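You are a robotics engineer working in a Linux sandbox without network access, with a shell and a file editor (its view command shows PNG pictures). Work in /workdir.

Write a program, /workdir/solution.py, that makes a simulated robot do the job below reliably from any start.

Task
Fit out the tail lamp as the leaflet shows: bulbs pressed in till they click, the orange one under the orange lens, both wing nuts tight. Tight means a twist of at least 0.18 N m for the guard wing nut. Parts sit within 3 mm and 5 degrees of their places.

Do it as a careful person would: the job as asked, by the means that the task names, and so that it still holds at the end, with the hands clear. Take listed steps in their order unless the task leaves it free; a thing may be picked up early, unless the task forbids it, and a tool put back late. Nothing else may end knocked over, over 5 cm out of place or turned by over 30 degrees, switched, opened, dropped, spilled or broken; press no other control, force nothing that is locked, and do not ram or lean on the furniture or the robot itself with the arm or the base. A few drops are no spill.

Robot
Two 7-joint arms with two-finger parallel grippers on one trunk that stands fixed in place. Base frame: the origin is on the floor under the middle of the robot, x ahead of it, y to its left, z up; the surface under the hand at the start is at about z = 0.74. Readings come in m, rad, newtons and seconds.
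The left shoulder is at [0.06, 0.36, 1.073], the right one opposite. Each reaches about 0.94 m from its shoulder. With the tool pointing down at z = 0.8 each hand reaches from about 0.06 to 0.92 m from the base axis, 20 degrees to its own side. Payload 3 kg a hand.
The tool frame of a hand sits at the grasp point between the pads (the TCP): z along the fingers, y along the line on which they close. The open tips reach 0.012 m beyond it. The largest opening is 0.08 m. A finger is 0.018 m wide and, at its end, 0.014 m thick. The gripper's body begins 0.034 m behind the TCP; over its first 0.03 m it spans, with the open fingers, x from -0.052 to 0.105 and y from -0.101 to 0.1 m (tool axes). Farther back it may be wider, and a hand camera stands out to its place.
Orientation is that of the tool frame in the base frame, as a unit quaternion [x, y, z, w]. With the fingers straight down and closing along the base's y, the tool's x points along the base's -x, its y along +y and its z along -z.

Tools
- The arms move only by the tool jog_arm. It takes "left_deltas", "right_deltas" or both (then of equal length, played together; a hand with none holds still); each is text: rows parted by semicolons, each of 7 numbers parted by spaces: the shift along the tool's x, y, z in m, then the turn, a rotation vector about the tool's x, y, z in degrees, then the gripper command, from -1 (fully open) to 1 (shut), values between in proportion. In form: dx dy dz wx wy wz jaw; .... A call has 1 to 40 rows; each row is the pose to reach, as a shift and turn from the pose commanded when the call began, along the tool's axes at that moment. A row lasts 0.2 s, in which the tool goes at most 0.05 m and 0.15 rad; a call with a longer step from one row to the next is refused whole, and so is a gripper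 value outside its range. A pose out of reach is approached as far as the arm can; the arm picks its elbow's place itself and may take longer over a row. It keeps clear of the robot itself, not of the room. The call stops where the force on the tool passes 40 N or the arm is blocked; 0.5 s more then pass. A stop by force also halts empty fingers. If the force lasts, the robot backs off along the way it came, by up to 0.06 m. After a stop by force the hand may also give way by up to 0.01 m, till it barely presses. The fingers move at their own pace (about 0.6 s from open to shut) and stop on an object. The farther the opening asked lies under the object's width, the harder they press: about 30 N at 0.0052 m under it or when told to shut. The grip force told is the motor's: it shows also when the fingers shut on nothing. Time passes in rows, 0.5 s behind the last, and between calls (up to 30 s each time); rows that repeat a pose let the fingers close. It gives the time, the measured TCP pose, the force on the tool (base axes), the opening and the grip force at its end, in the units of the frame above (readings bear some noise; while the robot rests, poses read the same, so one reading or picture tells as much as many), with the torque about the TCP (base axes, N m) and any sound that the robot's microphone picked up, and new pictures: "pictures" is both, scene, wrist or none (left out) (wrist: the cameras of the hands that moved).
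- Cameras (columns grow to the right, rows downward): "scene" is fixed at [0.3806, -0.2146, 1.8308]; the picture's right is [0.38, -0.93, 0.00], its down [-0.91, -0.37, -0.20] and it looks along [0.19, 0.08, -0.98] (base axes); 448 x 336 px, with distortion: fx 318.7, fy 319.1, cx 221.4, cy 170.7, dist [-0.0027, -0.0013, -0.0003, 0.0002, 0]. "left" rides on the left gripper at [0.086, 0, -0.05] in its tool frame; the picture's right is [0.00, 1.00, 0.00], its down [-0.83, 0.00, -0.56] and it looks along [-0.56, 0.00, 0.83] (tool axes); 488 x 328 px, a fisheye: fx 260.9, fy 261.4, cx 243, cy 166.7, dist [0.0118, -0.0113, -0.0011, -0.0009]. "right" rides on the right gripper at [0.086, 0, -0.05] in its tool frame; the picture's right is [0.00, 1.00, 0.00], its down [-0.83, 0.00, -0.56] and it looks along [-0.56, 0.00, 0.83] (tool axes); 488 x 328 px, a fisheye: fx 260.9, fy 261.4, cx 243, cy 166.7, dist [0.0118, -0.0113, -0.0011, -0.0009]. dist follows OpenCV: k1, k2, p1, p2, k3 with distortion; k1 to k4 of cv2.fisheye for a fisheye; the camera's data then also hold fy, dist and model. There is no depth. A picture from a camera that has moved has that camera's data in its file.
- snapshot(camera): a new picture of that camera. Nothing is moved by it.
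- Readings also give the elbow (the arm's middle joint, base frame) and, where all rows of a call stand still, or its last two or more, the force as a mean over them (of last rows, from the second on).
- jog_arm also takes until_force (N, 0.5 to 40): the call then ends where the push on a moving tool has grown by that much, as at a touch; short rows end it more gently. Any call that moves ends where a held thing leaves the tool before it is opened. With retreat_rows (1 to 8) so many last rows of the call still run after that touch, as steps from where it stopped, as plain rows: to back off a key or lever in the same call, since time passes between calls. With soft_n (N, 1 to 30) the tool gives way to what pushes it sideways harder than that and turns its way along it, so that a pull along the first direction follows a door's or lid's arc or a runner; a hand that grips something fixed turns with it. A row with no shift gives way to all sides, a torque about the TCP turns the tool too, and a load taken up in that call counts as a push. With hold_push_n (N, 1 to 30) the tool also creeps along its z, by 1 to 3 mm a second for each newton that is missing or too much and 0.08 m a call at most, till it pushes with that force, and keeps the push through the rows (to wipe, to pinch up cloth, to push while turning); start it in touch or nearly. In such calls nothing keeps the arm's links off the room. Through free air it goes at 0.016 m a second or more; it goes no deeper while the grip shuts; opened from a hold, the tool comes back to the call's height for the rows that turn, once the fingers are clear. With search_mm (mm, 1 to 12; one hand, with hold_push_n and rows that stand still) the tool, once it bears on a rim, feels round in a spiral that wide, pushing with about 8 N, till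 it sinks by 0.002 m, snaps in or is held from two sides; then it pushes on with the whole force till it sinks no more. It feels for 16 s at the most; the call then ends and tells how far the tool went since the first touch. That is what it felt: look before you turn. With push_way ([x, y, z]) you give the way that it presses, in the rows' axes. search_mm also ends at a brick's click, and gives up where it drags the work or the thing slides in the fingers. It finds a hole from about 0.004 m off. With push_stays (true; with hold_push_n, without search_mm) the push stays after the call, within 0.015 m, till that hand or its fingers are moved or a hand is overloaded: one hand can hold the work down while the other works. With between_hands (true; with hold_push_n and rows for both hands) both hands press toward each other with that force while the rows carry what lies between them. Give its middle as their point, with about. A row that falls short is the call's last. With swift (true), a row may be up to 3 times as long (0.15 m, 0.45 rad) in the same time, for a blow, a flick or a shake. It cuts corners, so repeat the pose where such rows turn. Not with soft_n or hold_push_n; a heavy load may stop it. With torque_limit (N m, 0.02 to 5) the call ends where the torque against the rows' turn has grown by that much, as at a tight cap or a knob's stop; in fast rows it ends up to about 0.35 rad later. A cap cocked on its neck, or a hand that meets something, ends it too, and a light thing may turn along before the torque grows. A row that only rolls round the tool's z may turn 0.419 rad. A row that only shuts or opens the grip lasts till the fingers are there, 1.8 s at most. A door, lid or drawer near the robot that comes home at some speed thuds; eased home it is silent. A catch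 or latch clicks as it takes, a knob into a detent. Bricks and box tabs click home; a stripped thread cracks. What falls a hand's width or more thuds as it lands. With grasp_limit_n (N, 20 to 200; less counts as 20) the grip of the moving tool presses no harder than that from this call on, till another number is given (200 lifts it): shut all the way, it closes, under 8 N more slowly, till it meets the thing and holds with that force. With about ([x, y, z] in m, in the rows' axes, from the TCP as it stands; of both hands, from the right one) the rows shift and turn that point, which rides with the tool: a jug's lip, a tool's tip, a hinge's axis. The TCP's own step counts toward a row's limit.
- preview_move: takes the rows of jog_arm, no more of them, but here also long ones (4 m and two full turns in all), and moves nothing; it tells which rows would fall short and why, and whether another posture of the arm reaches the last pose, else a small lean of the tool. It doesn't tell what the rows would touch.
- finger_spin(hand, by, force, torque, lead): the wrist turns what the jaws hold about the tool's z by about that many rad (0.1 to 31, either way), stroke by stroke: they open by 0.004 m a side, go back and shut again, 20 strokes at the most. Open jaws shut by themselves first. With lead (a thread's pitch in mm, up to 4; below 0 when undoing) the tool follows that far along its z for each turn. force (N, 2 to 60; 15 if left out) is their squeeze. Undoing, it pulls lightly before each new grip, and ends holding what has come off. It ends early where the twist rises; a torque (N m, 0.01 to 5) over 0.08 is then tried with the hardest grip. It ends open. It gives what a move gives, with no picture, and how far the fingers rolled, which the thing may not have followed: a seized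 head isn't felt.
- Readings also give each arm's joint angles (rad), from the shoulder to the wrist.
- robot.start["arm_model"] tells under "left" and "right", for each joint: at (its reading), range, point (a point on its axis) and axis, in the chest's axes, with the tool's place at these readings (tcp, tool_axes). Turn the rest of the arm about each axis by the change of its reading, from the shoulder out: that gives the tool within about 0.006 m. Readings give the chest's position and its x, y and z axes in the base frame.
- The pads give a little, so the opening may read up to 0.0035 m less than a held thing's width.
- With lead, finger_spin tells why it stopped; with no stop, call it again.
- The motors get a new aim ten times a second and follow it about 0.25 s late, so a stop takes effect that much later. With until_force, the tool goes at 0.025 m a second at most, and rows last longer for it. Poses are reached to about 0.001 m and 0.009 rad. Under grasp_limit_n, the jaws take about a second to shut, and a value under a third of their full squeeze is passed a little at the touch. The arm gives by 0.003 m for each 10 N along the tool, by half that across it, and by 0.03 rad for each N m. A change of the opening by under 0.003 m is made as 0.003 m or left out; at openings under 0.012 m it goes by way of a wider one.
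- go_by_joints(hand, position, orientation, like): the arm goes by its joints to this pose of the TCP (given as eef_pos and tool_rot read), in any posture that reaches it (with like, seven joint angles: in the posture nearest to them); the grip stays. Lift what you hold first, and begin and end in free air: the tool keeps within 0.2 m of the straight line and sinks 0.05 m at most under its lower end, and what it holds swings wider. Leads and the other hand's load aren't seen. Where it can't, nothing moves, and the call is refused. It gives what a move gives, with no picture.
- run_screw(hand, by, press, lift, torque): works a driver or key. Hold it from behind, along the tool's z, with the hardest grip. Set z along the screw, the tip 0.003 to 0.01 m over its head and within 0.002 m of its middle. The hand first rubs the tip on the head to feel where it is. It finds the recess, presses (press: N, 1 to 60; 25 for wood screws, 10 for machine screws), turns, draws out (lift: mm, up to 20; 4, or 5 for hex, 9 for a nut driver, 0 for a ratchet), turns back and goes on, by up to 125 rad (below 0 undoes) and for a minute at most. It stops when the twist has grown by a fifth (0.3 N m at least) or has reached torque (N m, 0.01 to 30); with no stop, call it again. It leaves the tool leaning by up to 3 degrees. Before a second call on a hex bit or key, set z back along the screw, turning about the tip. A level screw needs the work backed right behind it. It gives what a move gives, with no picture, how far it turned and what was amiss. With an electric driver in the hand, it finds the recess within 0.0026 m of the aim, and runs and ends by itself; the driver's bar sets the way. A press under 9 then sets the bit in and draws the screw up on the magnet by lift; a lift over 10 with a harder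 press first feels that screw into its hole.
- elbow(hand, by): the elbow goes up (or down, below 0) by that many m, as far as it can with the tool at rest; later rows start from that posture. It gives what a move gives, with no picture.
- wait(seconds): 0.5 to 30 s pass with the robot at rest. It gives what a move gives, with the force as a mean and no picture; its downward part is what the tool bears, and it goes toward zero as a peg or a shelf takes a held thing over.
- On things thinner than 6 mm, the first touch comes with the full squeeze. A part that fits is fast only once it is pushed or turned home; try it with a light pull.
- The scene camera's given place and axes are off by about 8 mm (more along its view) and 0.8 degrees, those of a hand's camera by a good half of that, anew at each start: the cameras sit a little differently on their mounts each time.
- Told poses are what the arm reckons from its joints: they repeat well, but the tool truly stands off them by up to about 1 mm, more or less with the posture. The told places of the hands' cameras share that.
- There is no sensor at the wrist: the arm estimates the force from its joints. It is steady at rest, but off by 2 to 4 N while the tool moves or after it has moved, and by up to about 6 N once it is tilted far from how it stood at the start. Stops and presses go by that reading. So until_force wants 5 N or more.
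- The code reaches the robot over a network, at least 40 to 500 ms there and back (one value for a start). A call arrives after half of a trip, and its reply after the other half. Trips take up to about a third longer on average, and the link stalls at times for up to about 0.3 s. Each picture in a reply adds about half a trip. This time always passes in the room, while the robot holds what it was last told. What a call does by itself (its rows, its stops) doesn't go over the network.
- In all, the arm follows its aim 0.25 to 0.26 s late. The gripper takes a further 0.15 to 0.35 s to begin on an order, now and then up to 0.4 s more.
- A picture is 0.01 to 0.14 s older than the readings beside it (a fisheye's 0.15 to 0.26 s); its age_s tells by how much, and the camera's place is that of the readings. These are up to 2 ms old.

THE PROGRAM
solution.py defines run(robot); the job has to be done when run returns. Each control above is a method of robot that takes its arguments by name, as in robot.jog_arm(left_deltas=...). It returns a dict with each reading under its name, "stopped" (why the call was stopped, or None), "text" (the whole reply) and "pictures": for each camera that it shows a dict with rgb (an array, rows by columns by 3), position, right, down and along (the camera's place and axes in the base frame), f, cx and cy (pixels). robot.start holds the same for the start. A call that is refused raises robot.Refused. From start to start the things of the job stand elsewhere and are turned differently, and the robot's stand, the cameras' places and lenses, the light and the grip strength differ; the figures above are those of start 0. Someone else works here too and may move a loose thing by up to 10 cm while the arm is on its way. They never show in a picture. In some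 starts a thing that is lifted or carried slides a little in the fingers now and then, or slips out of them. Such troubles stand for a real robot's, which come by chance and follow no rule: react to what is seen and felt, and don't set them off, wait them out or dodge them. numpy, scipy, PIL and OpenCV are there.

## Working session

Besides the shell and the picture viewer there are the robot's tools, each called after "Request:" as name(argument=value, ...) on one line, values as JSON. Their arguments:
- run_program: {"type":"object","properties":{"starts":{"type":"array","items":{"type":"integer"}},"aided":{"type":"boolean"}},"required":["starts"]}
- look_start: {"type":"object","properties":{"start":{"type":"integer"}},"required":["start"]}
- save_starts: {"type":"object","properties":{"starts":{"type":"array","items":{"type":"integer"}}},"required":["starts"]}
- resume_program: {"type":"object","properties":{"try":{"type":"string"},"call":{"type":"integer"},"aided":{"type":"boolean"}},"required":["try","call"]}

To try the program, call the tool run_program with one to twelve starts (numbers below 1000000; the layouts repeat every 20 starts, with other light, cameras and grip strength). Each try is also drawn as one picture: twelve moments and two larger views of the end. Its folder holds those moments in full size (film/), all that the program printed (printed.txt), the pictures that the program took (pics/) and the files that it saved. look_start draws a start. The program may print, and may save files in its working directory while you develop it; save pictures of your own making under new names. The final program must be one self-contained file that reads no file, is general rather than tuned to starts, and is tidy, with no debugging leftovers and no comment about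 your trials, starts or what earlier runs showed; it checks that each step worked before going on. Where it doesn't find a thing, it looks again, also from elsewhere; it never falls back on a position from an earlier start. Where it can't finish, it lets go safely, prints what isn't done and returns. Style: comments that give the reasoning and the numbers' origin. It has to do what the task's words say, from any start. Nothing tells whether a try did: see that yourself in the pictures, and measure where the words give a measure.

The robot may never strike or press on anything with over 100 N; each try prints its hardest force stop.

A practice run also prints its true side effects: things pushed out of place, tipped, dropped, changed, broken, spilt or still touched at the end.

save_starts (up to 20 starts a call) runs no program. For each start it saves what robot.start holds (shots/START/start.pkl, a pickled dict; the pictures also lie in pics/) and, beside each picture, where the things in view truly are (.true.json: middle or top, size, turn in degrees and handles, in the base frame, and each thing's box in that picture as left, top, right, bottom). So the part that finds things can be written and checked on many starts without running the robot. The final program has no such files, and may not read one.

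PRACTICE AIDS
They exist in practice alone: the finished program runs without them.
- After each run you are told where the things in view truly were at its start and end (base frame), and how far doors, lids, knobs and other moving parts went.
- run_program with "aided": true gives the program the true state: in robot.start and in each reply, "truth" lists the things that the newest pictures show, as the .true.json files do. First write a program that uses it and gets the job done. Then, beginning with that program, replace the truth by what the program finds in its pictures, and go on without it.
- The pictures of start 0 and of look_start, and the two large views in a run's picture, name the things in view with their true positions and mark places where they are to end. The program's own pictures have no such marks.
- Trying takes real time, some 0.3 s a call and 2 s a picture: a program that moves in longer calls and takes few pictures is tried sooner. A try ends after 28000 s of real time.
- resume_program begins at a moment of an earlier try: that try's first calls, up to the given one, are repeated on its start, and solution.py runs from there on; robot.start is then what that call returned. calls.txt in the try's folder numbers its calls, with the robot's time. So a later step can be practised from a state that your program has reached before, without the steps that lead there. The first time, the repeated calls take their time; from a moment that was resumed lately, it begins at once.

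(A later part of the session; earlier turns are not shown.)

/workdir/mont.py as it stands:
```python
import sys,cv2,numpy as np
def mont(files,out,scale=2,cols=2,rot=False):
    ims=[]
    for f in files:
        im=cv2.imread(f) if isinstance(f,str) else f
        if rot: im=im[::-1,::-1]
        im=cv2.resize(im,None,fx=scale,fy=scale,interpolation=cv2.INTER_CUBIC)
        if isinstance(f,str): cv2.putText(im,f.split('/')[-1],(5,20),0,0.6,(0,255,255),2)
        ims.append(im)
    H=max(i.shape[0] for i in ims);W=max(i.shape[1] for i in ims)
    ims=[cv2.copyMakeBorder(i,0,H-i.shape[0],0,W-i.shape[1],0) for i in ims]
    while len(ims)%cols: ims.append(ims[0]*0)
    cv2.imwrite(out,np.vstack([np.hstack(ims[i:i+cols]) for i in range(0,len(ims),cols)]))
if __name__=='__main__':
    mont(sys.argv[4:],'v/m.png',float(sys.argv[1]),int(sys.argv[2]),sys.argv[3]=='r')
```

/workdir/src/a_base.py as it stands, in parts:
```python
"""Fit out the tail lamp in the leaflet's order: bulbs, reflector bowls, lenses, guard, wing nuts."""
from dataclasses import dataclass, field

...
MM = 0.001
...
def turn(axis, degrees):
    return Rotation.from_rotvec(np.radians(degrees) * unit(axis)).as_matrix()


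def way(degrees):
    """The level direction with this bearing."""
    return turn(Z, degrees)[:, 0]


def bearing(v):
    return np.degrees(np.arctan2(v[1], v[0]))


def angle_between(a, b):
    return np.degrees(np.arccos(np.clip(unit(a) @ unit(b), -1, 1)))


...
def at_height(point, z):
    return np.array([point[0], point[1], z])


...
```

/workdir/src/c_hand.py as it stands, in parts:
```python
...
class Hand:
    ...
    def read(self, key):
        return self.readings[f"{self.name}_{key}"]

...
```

```bash
cd /workdir && cat > src/b_view.py <<'E'
# ------------------------------------------------------------------------------------------------
# Pictures
# ------------------------------------------------------------------------------------------------

CAMERA_AT = np.array([0.086, 0.0, -0.05])  # place and line of sight of a hand camera, tool axes
CAMERA_ALONG = np.array([-0.5625, 0.0, 0.8268])


class View:
    """A fisheye picture of a hand's camera, with that camera's calibration applied."""

    def __init__(self, picture, mount, dark_grey):
        self.rgb = picture["rgb"].astype(np.float32)
        self.focal = np.array([picture["f"], picture["fy"]])
        self.centre = np.array([picture["cx"], picture["cy"]])
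        self.bend = np.append(picture["dist"][::-1], 1.0)
        self.told_place = np.array(picture["position"], float)
        told = np.column_stack([picture["right"], picture["down"], picture["along"]])
        self.told_axes = Rotation.from_matrix(told).as_matrix()
        self.hidden = np.zeros(self.rgb.shape[:2], np.uint8)  # 1 where something else is in the way
        self.calibrate(mount, dark_grey)

    def calibrate(self, mount, dark_grey):
        """`mount` corrects the camera's told place (shift, turn); `dark_grey` is the housing's colour."""
        self.place = self.told_place + self.told_axes @ mount[:3]
        self.axes = self.told_axes @ Rotation.from_rotvec(mount[3:]).as_matrix()
        self.dark_grey, self.maps = dark_grey, {}

    def pixels(self, points):
        q = (np.asarray(points) - self.place) @ self.axes
        off_axis = np.hypot(q[..., 0], q[..., 1]) + 1e-12
        theta = np.arctan2(off_axis, q[..., 2])
        bent = theta * np.polyval(self.bend, np.minimum(theta * theta, 1.7))
        return q[..., :2] * (bent / off_axis)[..., None] * self.focal + self.centre

    def sample(self, image, points):
        """The image's values at a 2-D array of points in space; 0 outside the picture."""
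        return lookup(image, self.pixels(points))

    def paint(self, canvas, corners, value=1):
        """Fills the picture of the convex body with these corners."""
        hull = cv2.convexHull(np.round(self.pixels(corners) * 16).astype(np.int32))
        cv2.fillConvexPoly(canvas, hull, value, shift=4)

    def hide(self, corners):
        if ((corners - self.place) @ self.axes[:, 2]).max() > 0:
            self.paint(self.hidden, corners)

    def likeness(self, colour):
        """+1 where a pixel has this colour, -1 where it hasn't, 0 where the view is blocked.

        Colours are log ratios, with the housing as 0. In `warm` (red over blue) grey things lie
        within 0.1 of 0, the table at 0.2 to 0.45, the board near 0.5 and orange plastic over 1.
        """
        if colour not in self.maps:
            smooth = cv2.GaussianBlur(self.rgb, (0, 0), 0.6)
            r, g, b = np.log(smooth / self.dark_grey + 0.06).astype(np.float32).transpose(2, 0, 1)
            warm = r - b
            glare = (smooth.min(2) - 200) / 20  # burnt-out glints have lost their colour
            grey = np.minimum((0.17 - warm) / 0.1, (b - 0.25) / 0.15)
            orange = np.minimum((warm - 0.8) / 0.2, (0.75 - (r - g)) / 0.15)
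            self.maps[colour] = np.clip({
                "grey": grey,
                "white": np.minimum(grey, (b - 0.45) / 0.15),
                "orange": orange,
                "orange and grey": np.maximum(grey, orange),
                "red": (r - g - 0.6) / 0.2,
                "brass": np.maximum(((g - b) - 2 * (r - g) - 0.17) / 0.12, glare),
            }[colour], -1, 1)
        return self.maps[colour] * (self.hidden == 0)


def lookup(image, pixels):
    pixels = pixels.astype(np.float32)
    return cv2.remap(image, pixels[..., 0], pixels[..., 1], cv2.INTER_LINEAR)


def grid(centre, half_x, half_y, step):
    """A level lattice of points: rows run along x and columns along y."""
    gx, gy = np.meshgrid(np.arange(-half_x, half_x + 1e-9, step),
                         np.arange(-half_y, half_y + 1e-9, step), indexing="ij")
    return np.stack([gx, gy, 0 * gx], -1) + centre


E
cat > src/b2_parts.py <<'E'
# ------------------------------------------------------------------------------------------------
# The parts' shapes, and fitting them to pictures
# ------------------------------------------------------------------------------------------------


def turned(*rings, at=(0, 0)):
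    """The corners of a round body, from (radius, height) pairs in mm."""
    circle = np.exp(2j * np.pi * np.arange(32) / 32)
    return np.array([(at[0] + r * c.real, at[1] + r * c.imag, z) for r, z in rings for c in circle]) * MM


def box(xs, ys, zs):
    """The corners of a box, from its bounds in mm."""
    return np.array(list(product(xs, ys, zs)), float) * MM


def wing(side):
    edge = ((6, -8.5), (11.5, -4.5), (16, 2.5), (15.3, 7.3), (12.8, 9.5), (8.3, 6.5), (5.5, 0))
    return np.array([(side * x, y, z) for x, z in edge for y in (-1.5, 1.5)]) * MM


@dataclass(eq=False)
class Kind:
    """A kind of part. Its frame has its origin in its middle and z up as it sits in the lamp."""
    name: str
    colour: str
    bodies: list  # convex pieces, as (corners, 1), and holes through those before, as (corners, 0)
    half: tuple  # half sizes of the box round it, and the radius of that box's upright edges
    rests: list  # how it can lie: (axes, height of its middle over the surface)
    round: bool = False


LYING = turn(Y, 90)
BULB_BODIES = [(box((-7.5, 7.5), (-1.7, 1.7), (-23, -12)), 1),  # blade
               (turned((9.5, -12.5), (9.5, -7)), 1),  # collar
               (turned((7.5, -7), (10, -3), (10, 14), (8.7, 18.5), (5, 22), (0, 23)), 1)]  # glass
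BULB_RESTS = [(LYING @ turn(Z, roll), 0.010) for roll in (0, 45, 90, 135)]
CLEAR_BULB = Kind("clear bulb", "grey", BULB_BODIES, (10, 10, 23, 10), BULB_RESTS)
ORANGE_BULB = Kind("orange bulb", "orange and grey", BULB_BODIES, (10, 10, 23, 10), BULB_RESTS)
# A bowl's outer wall mirrors the wood, so only its mouth shows.
BOWL = Kind("bowl", "grey", [(turned((29, 11)), 1)], (29, 29, 11, 29), [(np.eye(3), 0.011)], True)
LENS_BODIES = [(turned((28.5, -15.5), (28.5, -9), (26, 11.5), (14, 14.6), (0, 15.5)), 1),
               (turned((33, -10), (33, -8)), 1)]  # flange
LENSES = {colour: Kind(f"{colour} lens", colour, LENS_BODIES, (33, 33, 15.5, 33), [(np.eye(3), 0.0155)], True)
          for colour in ("orange", "red", "white")}
NUT = Kind("wing nut", "brass", [(turned((7, -9.5), (7, 0)), 1), (wing(1), 1), (wing(-1), 1)],
           (16, 7, 9.5, 3), [(turn(Z, -90) @ turn(X, -90) @ turn(Z, roll), 0.007) for roll in (-18, 18)]
           + [(np.eye(3), 0.0095)])


@dataclass(eq=False)
class Part:
    kind: Kind
    centre: np.ndarray
    axes: np.ndarray
    match: float = 0.0  # the share of its outline that the pictures bear out

    def at(self, local):
        return self.centre + np.asarray(local) @ self.axes.T

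    def moved(self, shift, spin):
        return Part(self.kind, self.centre + shift, Rotation.from_rotvec(spin).as_matrix() @ self.axes)

    def silhouette(self, view):
        canvas = np.zeros_like(view.hidden)
        for corners, solid in self.kind.bodies:
            view.paint(canvas, self.at(corners), solid)
        return canvas

    def outline(self, view):
        """Points on the part's outline as this view sees it, with their outward normals in the picture."""
        points, normals = [], []
        for corners, solid in self.kind.bodies:
            corners = self.at(corners)
            uv = view.pixels(corners)
            ring = cv2.convexHull(uv.astype(np.float32), returnPoints=False)[:, 0]
            ring = np.append(ring, ring[0])
            sides = np.diff(uv[ring], axis=0)
            lengths = np.linalg.norm(sides, axis=1) + 1e-9
            along = np.append(0, np.cumsum(lengths))
            where = np.interp(np.arange(0, along[-1], max(2, along[-1] / 150)), along, np.arange(len(ring)))
            side, share = where.astype(int), (where % 1)[:, None]
            points.append(corners[ring[side]] * (1 - share) + corners[ring[side + 1]] * share)
            normals.append((sides / lengths[:, None])[side, ::-1] * [1, -1] * (1 if solid else -1))
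        points, normals = np.concatenate(points), np.concatenate(normals)
        across = view.pixels(points)[:, None] + normals[:, None] * np.array([[-1.5], [2.5]])
        inside, outside = lookup(self.silhouette(view).astype(np.float32), across).T
        keep = (inside > 0.5) & (outside < 0.5)
        return points[keep], normals[keep]

    def edges(self, view, likeness, reach):
        """Outline points, normals, how far out the picture's edge lies (pixels), and its sharpness."""
        points, normals = self.outline(view)
        if len(points) == 0:
            return points, normals, np.zeros(0), np.zeros(0)
        steps = np.arange(-reach - 2, reach + 2.01, 0.25)
        profile = lookup(likeness, view.pixels(points)[:, None] + normals[:, None] * steps[:, None])
        seen = (profile[:, np.abs(steps) <= 2] != 0).all(1)
        total = np.cumsum(profile, 1) * 0.25
        best = (total - 0.02 * np.abs(steps))[:, 8:-8].argmax(1) + 8
        peak, before, after = (total[np.arange(len(best)), best + k] for k in (0, -8, 8))
        sharp = np.clip(np.minimum(peak - before, peak - after), 0, 1)
        return points[seen], normals[seen], steps[best][seen] + 0.125, sharp[seen]


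def refine(part, views, slack=(0.02, 0.02, 0.02, 30, 30, 30), reaches=(8, 6, 4, 3, 3, 2, 2, 2)):
    """Shifts and turns the part till its outline lies on the edges of its colour in all views.

    `slack` is how far (m and degrees, base axes) it may be off. One more unknown, an even swelling of
    the outline, keeps blur from being mistaken for nearness.
    """
    maps = [view.likeness(part.kind.colour) for view in views]
    slack = np.r_[slack[:3], np.radians(slack[3:]), 0.1]
    so_far = np.zeros(7)
    for reach in reaches:
        rows, misses, weights = [], [], []
        for view, likeness in zip(views, maps):
            points, normals, miss, sharp = part.edges(view, likeness, reach)
            nudges = [np.broadcast_to(a, points.shape) for a in (X, Y, Z)]
            nudges += [np.cross(a, points - part.centre) for a in (X, Y, Z)]
            motion = (view.pixels(points + 1e-5 * np.array(nudges)) - view.pixels(points)) / 1e-5
            rows.append(np.column_stack([*(motion * normals).sum(2), np.ones(len(points))]))
            misses.append(miss - so_far[6])
            weights.append(sharp / (1 + (misses[-1] / (0.4 * reach)) ** 2))
        rows, misses, weights = np.concatenate(rows), np.concatenate(misses), np.concatenate(weights)
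        stiff = np.diag(slack ** -2.0)
        step = np.linalg.solve(rows.T * weights @ rows + stiff, rows.T * weights @ misses - stiff @ so_far)
        so_far += step
        part = part.moved(step[:3], step[3:6])
    part.match = match(part, views)
    return part


def match(part, views):
    """The share of the part's outline that lies on an edge of its colour; 0 if little of it is seen."""
    hits, whole = [], 0
    for view in views:
        miss, sharp = part.edges(view, view.likeness(part.kind.colour), 4)[2:]
        hits += list((np.abs(miss) < 1.5) & (sharp > 0.3))
        whole = max(whole, len(part.outline(view)[0]))
    return np.sum(hits) / max(len(hits), 0.6 * whole, 1)


E
sed -i 's/^from dataclasses import dataclass, field/from dataclasses import dataclass\nfrom itertools import product/' src/a_base.py
mv src/b2_parts.py src/bb_parts.py; mv src/b_view.py src/ba_view.py
cat > dev/ld.py <<'E'
import pickle,glob,sys,time,numpy as np
sys.path.insert(0,'/workdir')
from mont import mont
np.set_printoptions(precision=3,suppress=True,linewidth=200)
for _f in sorted(glob.glob('/workdir/src/*.py')): exec(compile(open(_f).read(),_f,'exec'))
RUNS=['018_start%d'%s for s in (2,3,4,6,7,9,10,11,16,17,18,19)]+['017_start%d'%s for s in (1,5,12,15)]
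def load(run):
    D=pickle.load(open(f'/workdir/runs/{run}/data.pkl','rb'))
    for hand in ('left','right'):
        m,H,yaw=D['info'][hand]; es=[e for e in D['log'] if e['hand']==hand]
        for e in es: e['view']=View(e['pic'],m,np.ones(3))
        P=np.concatenate([grid(at_height(H,0.79)+y*way(yaw+90),0.03,0.006,0.002) for y in (-0.084,0,0.084)])
        x=np.concatenate([e['view'].sample(e['view'].rgb,P).reshape(-1,3) for e in es if e['tag']=='cal']); x=x[x.min(1)>1]
        w=x[(x[:,1]<np.percentile(x[:,1],80))].mean(0); D['grey_'+hand]=w
        for e in es:
            e['view'].calibrate(m,w)
            if 'hand_bodies' in globals():
                for c in hand_bodies(e['width'],3)[:4]: e['view'].hide(e['tcp']+c@e['axes'].T)
    return D
def show(ims,scale=1,cols=4,out='v/m.png'):
    o=[]
    for im in ims:
        im=np.asarray(im)
        if im.ndim==2: im=np.dstack([np.clip(im*127+127,0,255)]*3)
        o.append(np.ascontiguousarray(np.clip(im,0,255).astype(np.uint8)[...,::-1]))
    mont(o,out,scale,cols)
def alltruth(D):
    out=[]
    for e in D['log']:
        for t in e['truth'] or []:
            if not any(o['name']==t['name'] and np.linalg.norm(np.subtract(o['centre'],t['centre']))<0.01 for o in out): out.append(t)
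    return out
def crop(v,im,c,half=48):
    uv=v.pixels(np.array(c)); return cv2.getRectSubPix(np.asarray(im,np.float32),(2*half,2*half),(float(uv[0]),float(uv[1])))
def overlay(v,parts,c=None,half=48,k=3,im=None):
    im=v.rgb*1.25 if im is None else np.dstack([im*127+127]*3)
    if c is None: o=np.zeros(2); big=im
    else:
        o=np.round(v.pixels(np.array(c)))-half; big=cv2.getRectSubPix(im.astype(np.float32),(2*half,2*half),(float(o[0]+half-0.5),float(o[1]+half-0.5)))
    big=np.clip(cv2.resize(big,None,fx=k,fy=k,interpolation=cv2.INTER_CUBIC),0,255).astype(np.uint8)
    for p in parts:
        for u in (v.pixels(p.outline(v)[0])-o+0.5)*k-0.5: cv2.circle(big,tuple(int(x) for x in np.round(u)),1 if k>1 else 0,(0,255,255),-1)
    return big
KIND={'clear bulb':CLEAR_BULB,'orange bulb':ORANGE_BULB,'reflector bowl':BOWL,'guard wing nut':NUT,'red lens':LENSES['red'],'orange lens':LENSES['orange'],'white lens':LENSES['white']}
def closeups(D,word):
    es=[e for e in D['log'] if e['tag'][0]=='close' and word in e['tag'][1]]
    return [(es[i]['tag'][1],np.array(es[i]['tag'][2]),[es[i]['view'],es[i+1]['view']],es[i]) for i in range(0,len(es),2)]
E
cat > t1.py <<'E'
exec(open('dev/ld.py').read())
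word=sys.argv[1]; ims=[]; out=[]
def coarse(kind,c,views):
    maps=[v.likeness(kind.colour) for v in views]; cand=[]
    for axes,h in kind.rests:
        for yaw in ([0] if kind.round else range(0,360,20)):
            p=Part(kind,c,turn(Z,yaw)@axes); cand.append((sum(m[p.silhouette(v)>0].sum() for v,m in zip(views,maps)),p))
    cand.sort(key=lambda x:-x[0])
    ps=[refine(p,views) for _,p in cand[:3]]
    return max(ps,key=lambda p:sum(m[p.silhouette(v)>0].sum() for v,m in zip(views,maps)))
for r in RUNS[:12]:
    D=load(r); errs=[]
    for name,c,views,e in closeups(D,word):
        t0=time.time(); p=coarse(KIND[name],c+[0.002,-0.002,0.002],views)
        t=min(e['truth'],key=lambda t:np.linalg.norm(t['centre']-c))
        print(r,name[:8],(p.centre-c)*1000,'match %.2f'%p.match,'tilt %.0f'%angle_between(p.axes[:,2],Z),t['tilt'],'head %.0f'%bearing(p.axes[:,2]),'xhead %.0f'%bearing(p.axes[:,0]),t['yaw'],'%.2fs'%(time.time()-t0))
        ims+=[overlay(v,[p],c,{'nut':36,'bulb':52,'bowl':72}[word],{'nut':3,'bulb':2,'bowl':2}[word]) for v in views]; out.append((r,p,views))
show(ims[:48],1,8 if word!='bowl' else 6)
E
python t1.py nut
```

```text
018_start2 guard wi [ 0.764  0.616 -0.029] match 0.91 tilt 90 90 head -121 xhead 149 -30.0 0.11s
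018_start2 guard wi [ 1.218  1.054 -0.255] match 0.93 tilt 88 90 head 81 xhead -9 171.0 0.09s
018_start3 guard wi [-0.546  1.376 -0.671] match 0.93 tilt 88 90 head 72 xhead -18 163.0 0.09s
018_start3 guard wi [ 0.601  0.328 -0.445] match 0.89 tilt 88 90 head -47 xhead -137 44.0 0.09s
018_start4 guard wi [ 0.657 -0.198 -1.276] match 0.91 tilt 86 90 head 13 xhead -76 103.0 0.08s
018_start4 guard wi [-0.209  0.603 -1.672] match 0.87 tilt 93 90 head 83 xhead -7 174.0 0.09s
018_start6 guard wi [-0.26   0.251 -0.72 ] match 0.85 tilt 88 90 head -102 xhead 169 -11.0 0.09s
018_start6 guard wi [-0.154  0.167 -1.42 ] match 0.96 tilt 88 90 head -2 xhead -91 87.0 0.09s
018_start7 guard wi [ 0.186 -0.351 -0.3  ] match 0.91 tilt 88 90 head -93 xhead 177 -3.0 0.09s
018_start7 guard wi [ 0.372  0.209 -0.669] match 0.88 tilt 88 90 head -79 xhead -169 11.0 0.08s
018_start9 guard wi [ 4.451 -2.464  0.172] match 0.42 tilt 23 70 head -87 xhead 97 -68.0 0.08s
018_start9 guard wi [ 0.126 -1.694 -2.134] match 0.87 tilt 91 90 head 45 xhead -45 134.0 0.09s
018_start10 guard wi [-1.703 -0.159 -0.656] match 0.95 tilt 92 90 head -139 xhead 130 -50.0 0.08s
018_start10 guard wi [ 5.049 -1.469  0.362] match 0.31 tilt 11 90 head 138 xhead 94 -116.0 0.08s
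018_start11 guard wi [ 0.827 -1.164  3.58 ] match 0.38 tilt 20 90 head 76 xhead 54 -151.0 0.08s
018_start11 guard wi [ 0.735  1.034 -0.637] match 0.82 tilt 89 90 head -117 xhead 154 -25.0 0.08s
018_start16 guard wi [ 0.177 -0.368 -0.609] match 0.88 tilt 84 82 head -169 xhead 104 -72.0 0.08s
018_start16 guard wi [-0.103 -0.535  0.042] match 0.84 tilt 88 90 head -40 xhead -129 49.0 0.08s
018_start17 guard wi [-0.764  0.316 -1.138] match 0.88 tilt 89 90 head -74 xhead -164 16.0 0.08s
018_start17 guard wi [-0.523  0.282 -0.146] match 0.74 tilt 96 90 head 69 xhead -19 158.0 0.10s
018_start18 guard wi [ 1.143  0.468 -0.758] match 0.91 tilt 89 90 head -38 xhead -127 51.0 0.08s
018_start18 guard wi [ 0.767  1.868 -0.528] match 0.90 tilt 90 90 head -145 xhead 125 -56.0 0.08s
018_start19 guard wi [-0.031  1.388 -0.8  ] match 0.87 tilt 88 90 head -93 xhead 178 -2.0 0.08s
018_start19 guard wi [-0.038  0.363 -0.864] match 0.93 tilt 93 90 head -48 xhead -139 40.0 0.08s
```

View /workdir/v/m.png

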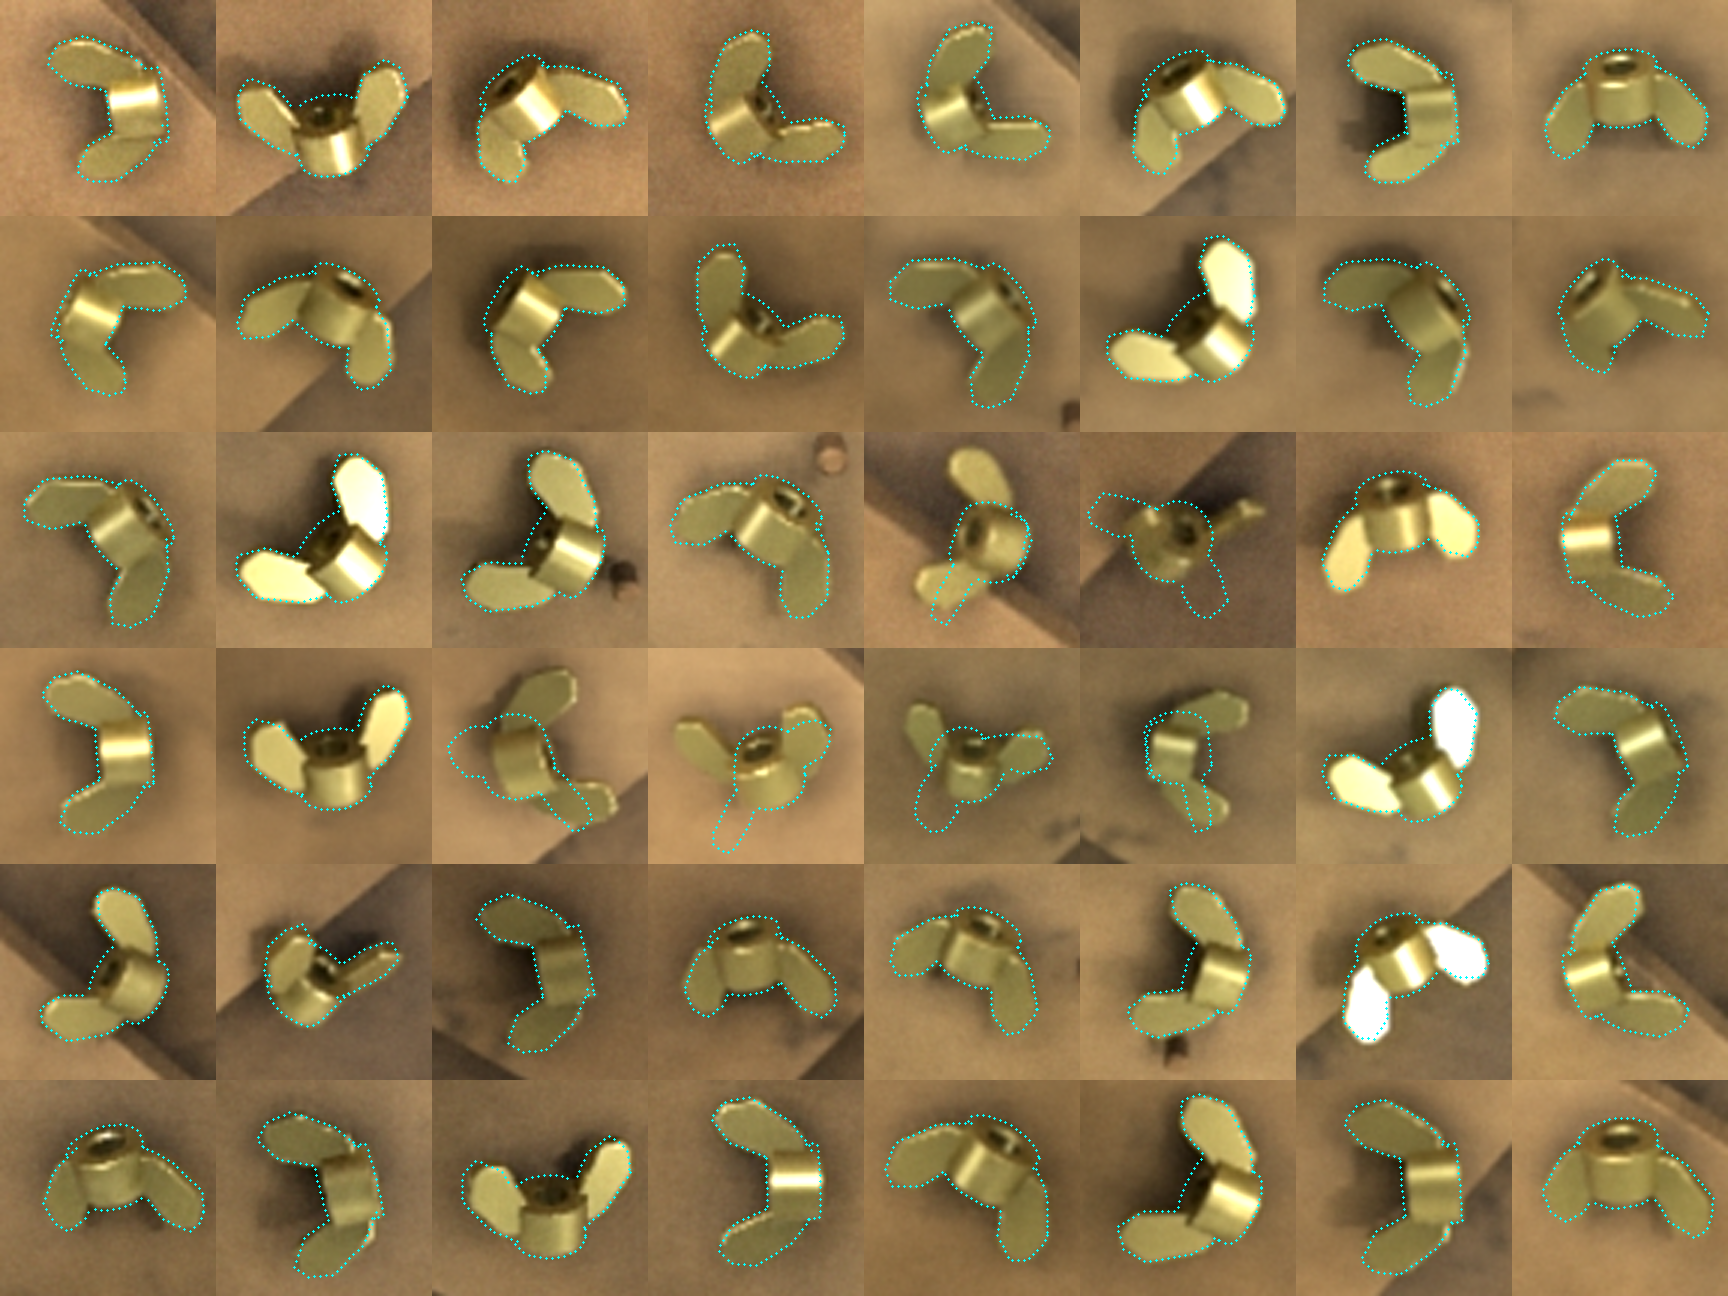

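```bash
cd /workdir && python t1.py bulb | head -30; cp v/m.png v/m1.png; python t1.py bowl | head -30
```

```text
018_start2 orange b [ 1.968  1.236 -1.716] match 0.74 tilt 92 90 head 6 xhead 94 98.0 0.11s
018_start2 clear bu [ 1.325  0.446 -0.483] match 0.91 tilt 92 90 head -18 xhead 163 -66.0 0.10s
018_start2 clear bu [ 0.638  1.232 -0.599] match 0.89 tilt 92 90 head 151 xhead -176 151.0 0.10s
018_start2 clear bu [ 1.464  0.441 -0.287] match 0.88 tilt 91 90 head -99 xhead -27 -98.0 0.10s
018_start3 orange b [-0.812  0.853  0.014] match 0.74 tilt 93 90 head -163 xhead -30 -162.0 0.10s
018_start3 clear bu [ 3.309 -2.795 -0.485] match 0.62 tilt 87 90 head 129 xhead -136 -50.0 0.10s
018_start3 clear bu [ 3.451 -1.937 -1.67 ] match 0.59 tilt 83 90 head 149 xhead -116 -95.0 0.11s
018_start3 clear bu [-0.076  1.174 -0.379] match 0.94 tilt 90 90 head 58 xhead -32 148.0 0.11s
018_start4 orange b [-1.184 -0.243 -0.68 ] match 0.92 tilt 90 90 head -80 xhead -12 -140.0 0.10s
018_start4 clear bu [ 3.913 -3.304 -1.018] match 0.62 tilt 88 90 head 130 xhead -138 -49.0 0.10s
018_start4 clear bu [ 0.403  0.754 -1.949] match 0.92 tilt 91 90 head -131 xhead 86 -130.0 0.10s
018_start4 clear bu [ 0.819 -4.813 -3.077] match 0.65 tilt 85 90 head 99 xhead -169 -82.0 0.11s
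018_start6 orange b [-0.995  0.384 -1.068] match 0.79 tilt 92 90 head 116 xhead -126 116.0 0.11s
018_start6 clear bu [-0.057  0.494 -0.415] match 0.70 tilt 93 90 head 39 xhead 128 129.0 0.11s
018_start6 clear bu [ 0.759 -0.229 -0.64 ] match 0.89 tilt 92 90 head -8 xhead 156 -7.0 0.11s
018_start6 clear bu [ 0.422 -0.255 -0.487] match 0.69 tilt 92 90 head 110 xhead 8 -159.0 0.11s
018_start7 orange b [ 0.832  1.217 -0.099] match 0.83 tilt 92 89 head 70 xhead -29 162.0 0.11s
018_start7 clear bu [ 0.397 -0.1   -0.343] match 0.76 tilt 90 90 head -72 xhead 18 -161.0 0.10s
018_start7 clear bu [ 0.965  0.614 -0.108] match 0.93 tilt 92 90 head -22 xhead 152 -21.0 0.10s
018_start7 clear bu [ 1.094  1.019 -0.417] match 0.86 tilt 91 90 head -154 xhead -60 115.0 0.10s
018_start9 orange b [-1.076 -0.981 -0.713] match 0.84 tilt 89 90 head -68 xhead 14 -156.0 0.10s
018_start9 clear bu [-0.627 -0.564 -0.595] match 0.84 tilt 93 90 head 127 xhead 27 -143.0 0.10s
018_start9 clear bu [-0.558 -1.084 -0.244] match 0.94 tilt 94 90 head -103 xhead -1 166.0 0.11s
018_start9 clear bu [-1.332 -1.353  0.709] match 0.87 tilt 91 90 head -102 xhead -3 169.0 0.10s
018_start10 orange b [0.024 1.527 1.521] match 0.71 tilt 102 90 head 8 xhead -139 -76.0 0.11s
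018_start10 clear bu [-1.107 -0.13  -0.6  ] match 0.71 tilt 90 90 head 72 xhead 145 161.0 0.10s
018_start10 clear bu [-0.853  0.484 -0.965] match 0.90 tilt 125 123 head -178 xhead -32 152.0 0.11s
018_start10 clear bu [-1.003  0.178 -0.891] match 0.87 tilt 91 90 head -77 xhead -5 -76.0 0.10s
018_start11 orange b [ 0.886  1.353 -0.407] match 0.78 tilt 94 90 head -19 xhead 77 -108.0 0.10s
018_start11 clear bu [0.423 1.532 0.224] match 0.99 tilt 91 90 head -9 xhead 81 -99.0 0.10s
018_start2 reflecto [ 1.086 -0.624  1.754] match 0.43 tilt 3 17 head -35 xhead -1 -82.0 0.04s
018_start2 reflecto [ 3.286  1.134 -2.255] match 0.48 tilt 13 23 head -61 xhead 4 36.0 0.03s
018_start2 reflecto [ 0.697 -0.322  0.734] match 0.65 tilt 7 0 head 2 xhead 1 179.0 0.03s
018_start2 reflecto [ 0.593 -0.276  0.764] match 0.67 tilt 7 0 head 1 xhead -2 41.0 0.03s
018_start3 reflecto [0.373 2.041 0.304] match 0.69 tilt 5 0 head -10 xhead 3 -90.0 0.04s
018_start3 reflecto [0.506 1.483 1.002] match 0.72 tilt 7 0 head -7 xhead 1 28.0 0.04s
018_start3 reflecto [0.35  2.281 1.065] match 0.71 tilt 6 0 head -3 xhead 1 -159.0 0.04s
018_start3 reflecto [0.828 1.861 0.929] match 0.70 tilt 7 0 head -2 xhead 1 -141.0 0.04s
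018_start4 reflecto [ 0.219 -0.494  1.196] match 0.73 tilt 7 0 head -7 xhead -2 -36.0 0.04s
018_start4 reflecto [ 0.562 -0.507  0.632] match 0.68 tilt 6 0 head -5 xhead -3 155.0 0.03s
018_start4 reflecto [ 0.265 -0.326  0.722] match 0.71 tilt 6 0 head -3 xhead -3 -44.0 0.04s
018_start4 reflecto [ 0.542 -0.573  0.781] match 0.72 tilt 6 0 head -8 xhead 7 18.0 0.03s
018_start6 reflecto [-0.198  0.157  0.433] match 0.78 tilt 5 0 head 4 xhead 0 -5.0 0.04s
018_start6 reflecto [-0.023  0.261  0.678] match 0.79 tilt 5 0 head -1 xhead 3 167.0 0.04s
018_start6 reflecto [ 2. -2.  2.] match 0.00 tilt 0 0 head 0 xhead 0 -34.0 0.04s
018_start6 reflecto [0.128 0.403 0.375] match 0.73 tilt 5 0 head -1 xhead 3 35.0 0.04s
018_start7 reflecto [1.076 0.252 1.686] match 0.72 tilt 7 0 head -4 xhead -3 -14.0 0.04s
018_start7 reflecto [1.366 0.181 1.34 ] match 0.69 tilt 8 0 head 3 xhead -1 -134.0 0.04s
018_start7 reflecto [0.935 0.19  1.201] match 0.97 tilt 1 0 head -145 xhead -3 65.0 0.04s
018_start7 reflecto [0.94  0.011 2.091] match 0.71 tilt 8 0 head -3 xhead 2 -116.0 0.03s
018_start9 reflecto [0.586 0.508 1.19 ] match 0.68 tilt 8 0 head -9 xhead 2 -90.0 0.03s
018_start9 reflecto [0.577 0.685 1.077] match 0.71 tilt 7 0 head -10 xhead -0 34.0 0.03s
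018_start9 reflecto [0.372 0.697 0.87 ] match 0.74 tilt 7 0 head -3 xhead 1 -62.0 0.03s
018_start9 reflecto [ 0.969 -0.004  0.416] match 0.68 tilt 7 0 head -9 xhead 1 49.0 0.03s
018_start10 reflecto [1.483 1.051 0.97 ] match 0.64 tilt 9 0 head 5 xhead -4 47.0 0.04s
018_start10 reflecto [1.391 0.551 0.783] match 0.64 tilt 8 0 head -6 xhead 2 22.0 0.03s
018_start10 reflecto [0.545 1.331 0.15 ] match 0.93 tilt 0 0 head -108 xhead 2 -19.0 0.03s
018_start10 reflecto [1.46  1.114 0.881] match 0.64 tilt 8 0 head -8 xhead 3 -20.0 0.03s
018_start11 reflecto [ 0.615 -0.128  0.893] match 0.65 tilt 7 0 head -9 xhead -4 152.0 0.03s
018_start11 reflecto [ 0.766 -0.13   0.645] match 0.63 tilt 7 0 head -12 xhead -2 -143.0 0.03s
```

View /workdir/v/m1.png

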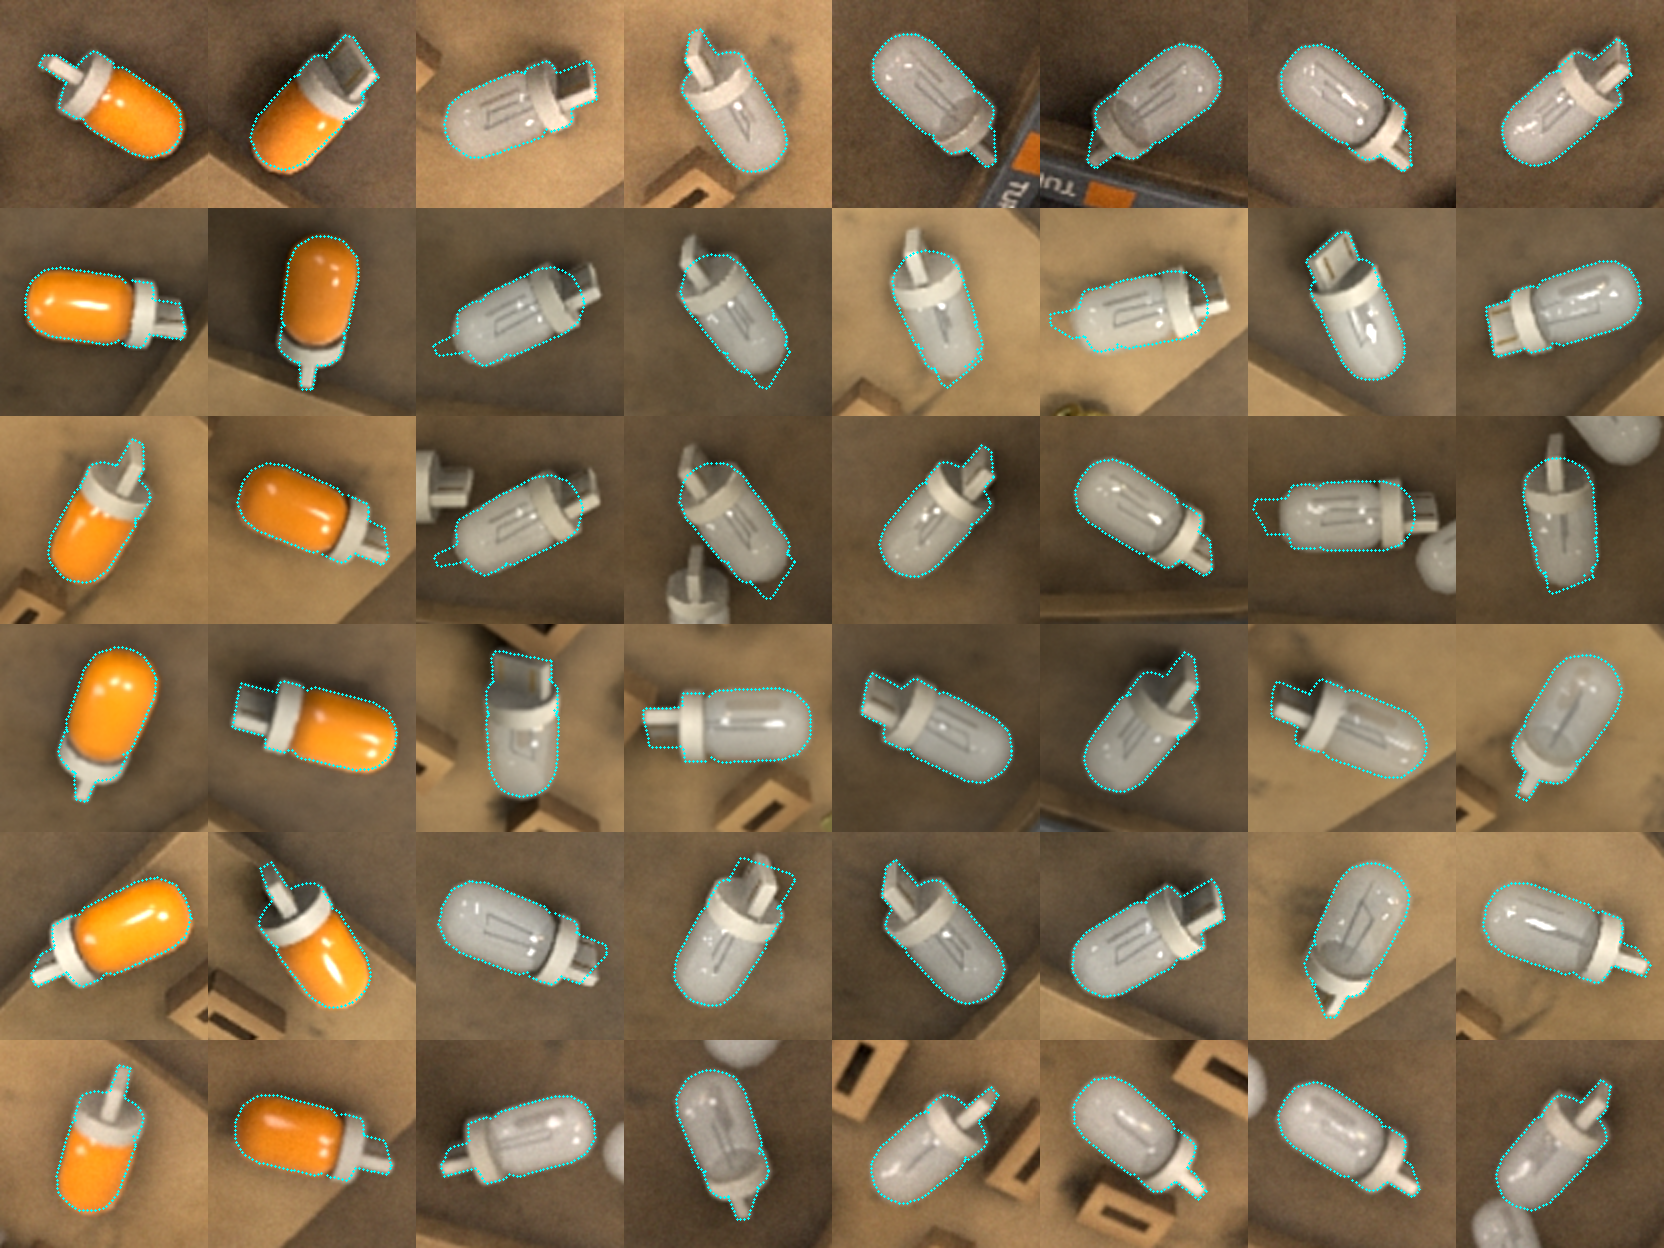

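```bash
cd /workdir && cat > t2.py <<'E'
exec(open('dev/ld.py').read())
ims=[]
for r in RUNS[:3]:
    D=load(r)
    for name,c,views,e in closeups(D,'bowl')[:3]:
        p=Part(BOWL,c,np.eye(3)); v=views[0]
        l=np.log(cv2.GaussianBlur(v.rgb,(0,0),0.6)/v.dark_grey+0.06)
        ims+=[overlay(v,[],c,72,2),overlay(v,[],c,72,2,v.likeness('grey')),overlay(v,[],c,72,2,(0.2-l[...,0]+l[...,2])*3),overlay(v,[],c,72,2,l[...,2])]
show(ims[:24],0.8,8)
E
python t2.py
```

```text
(no output)
```

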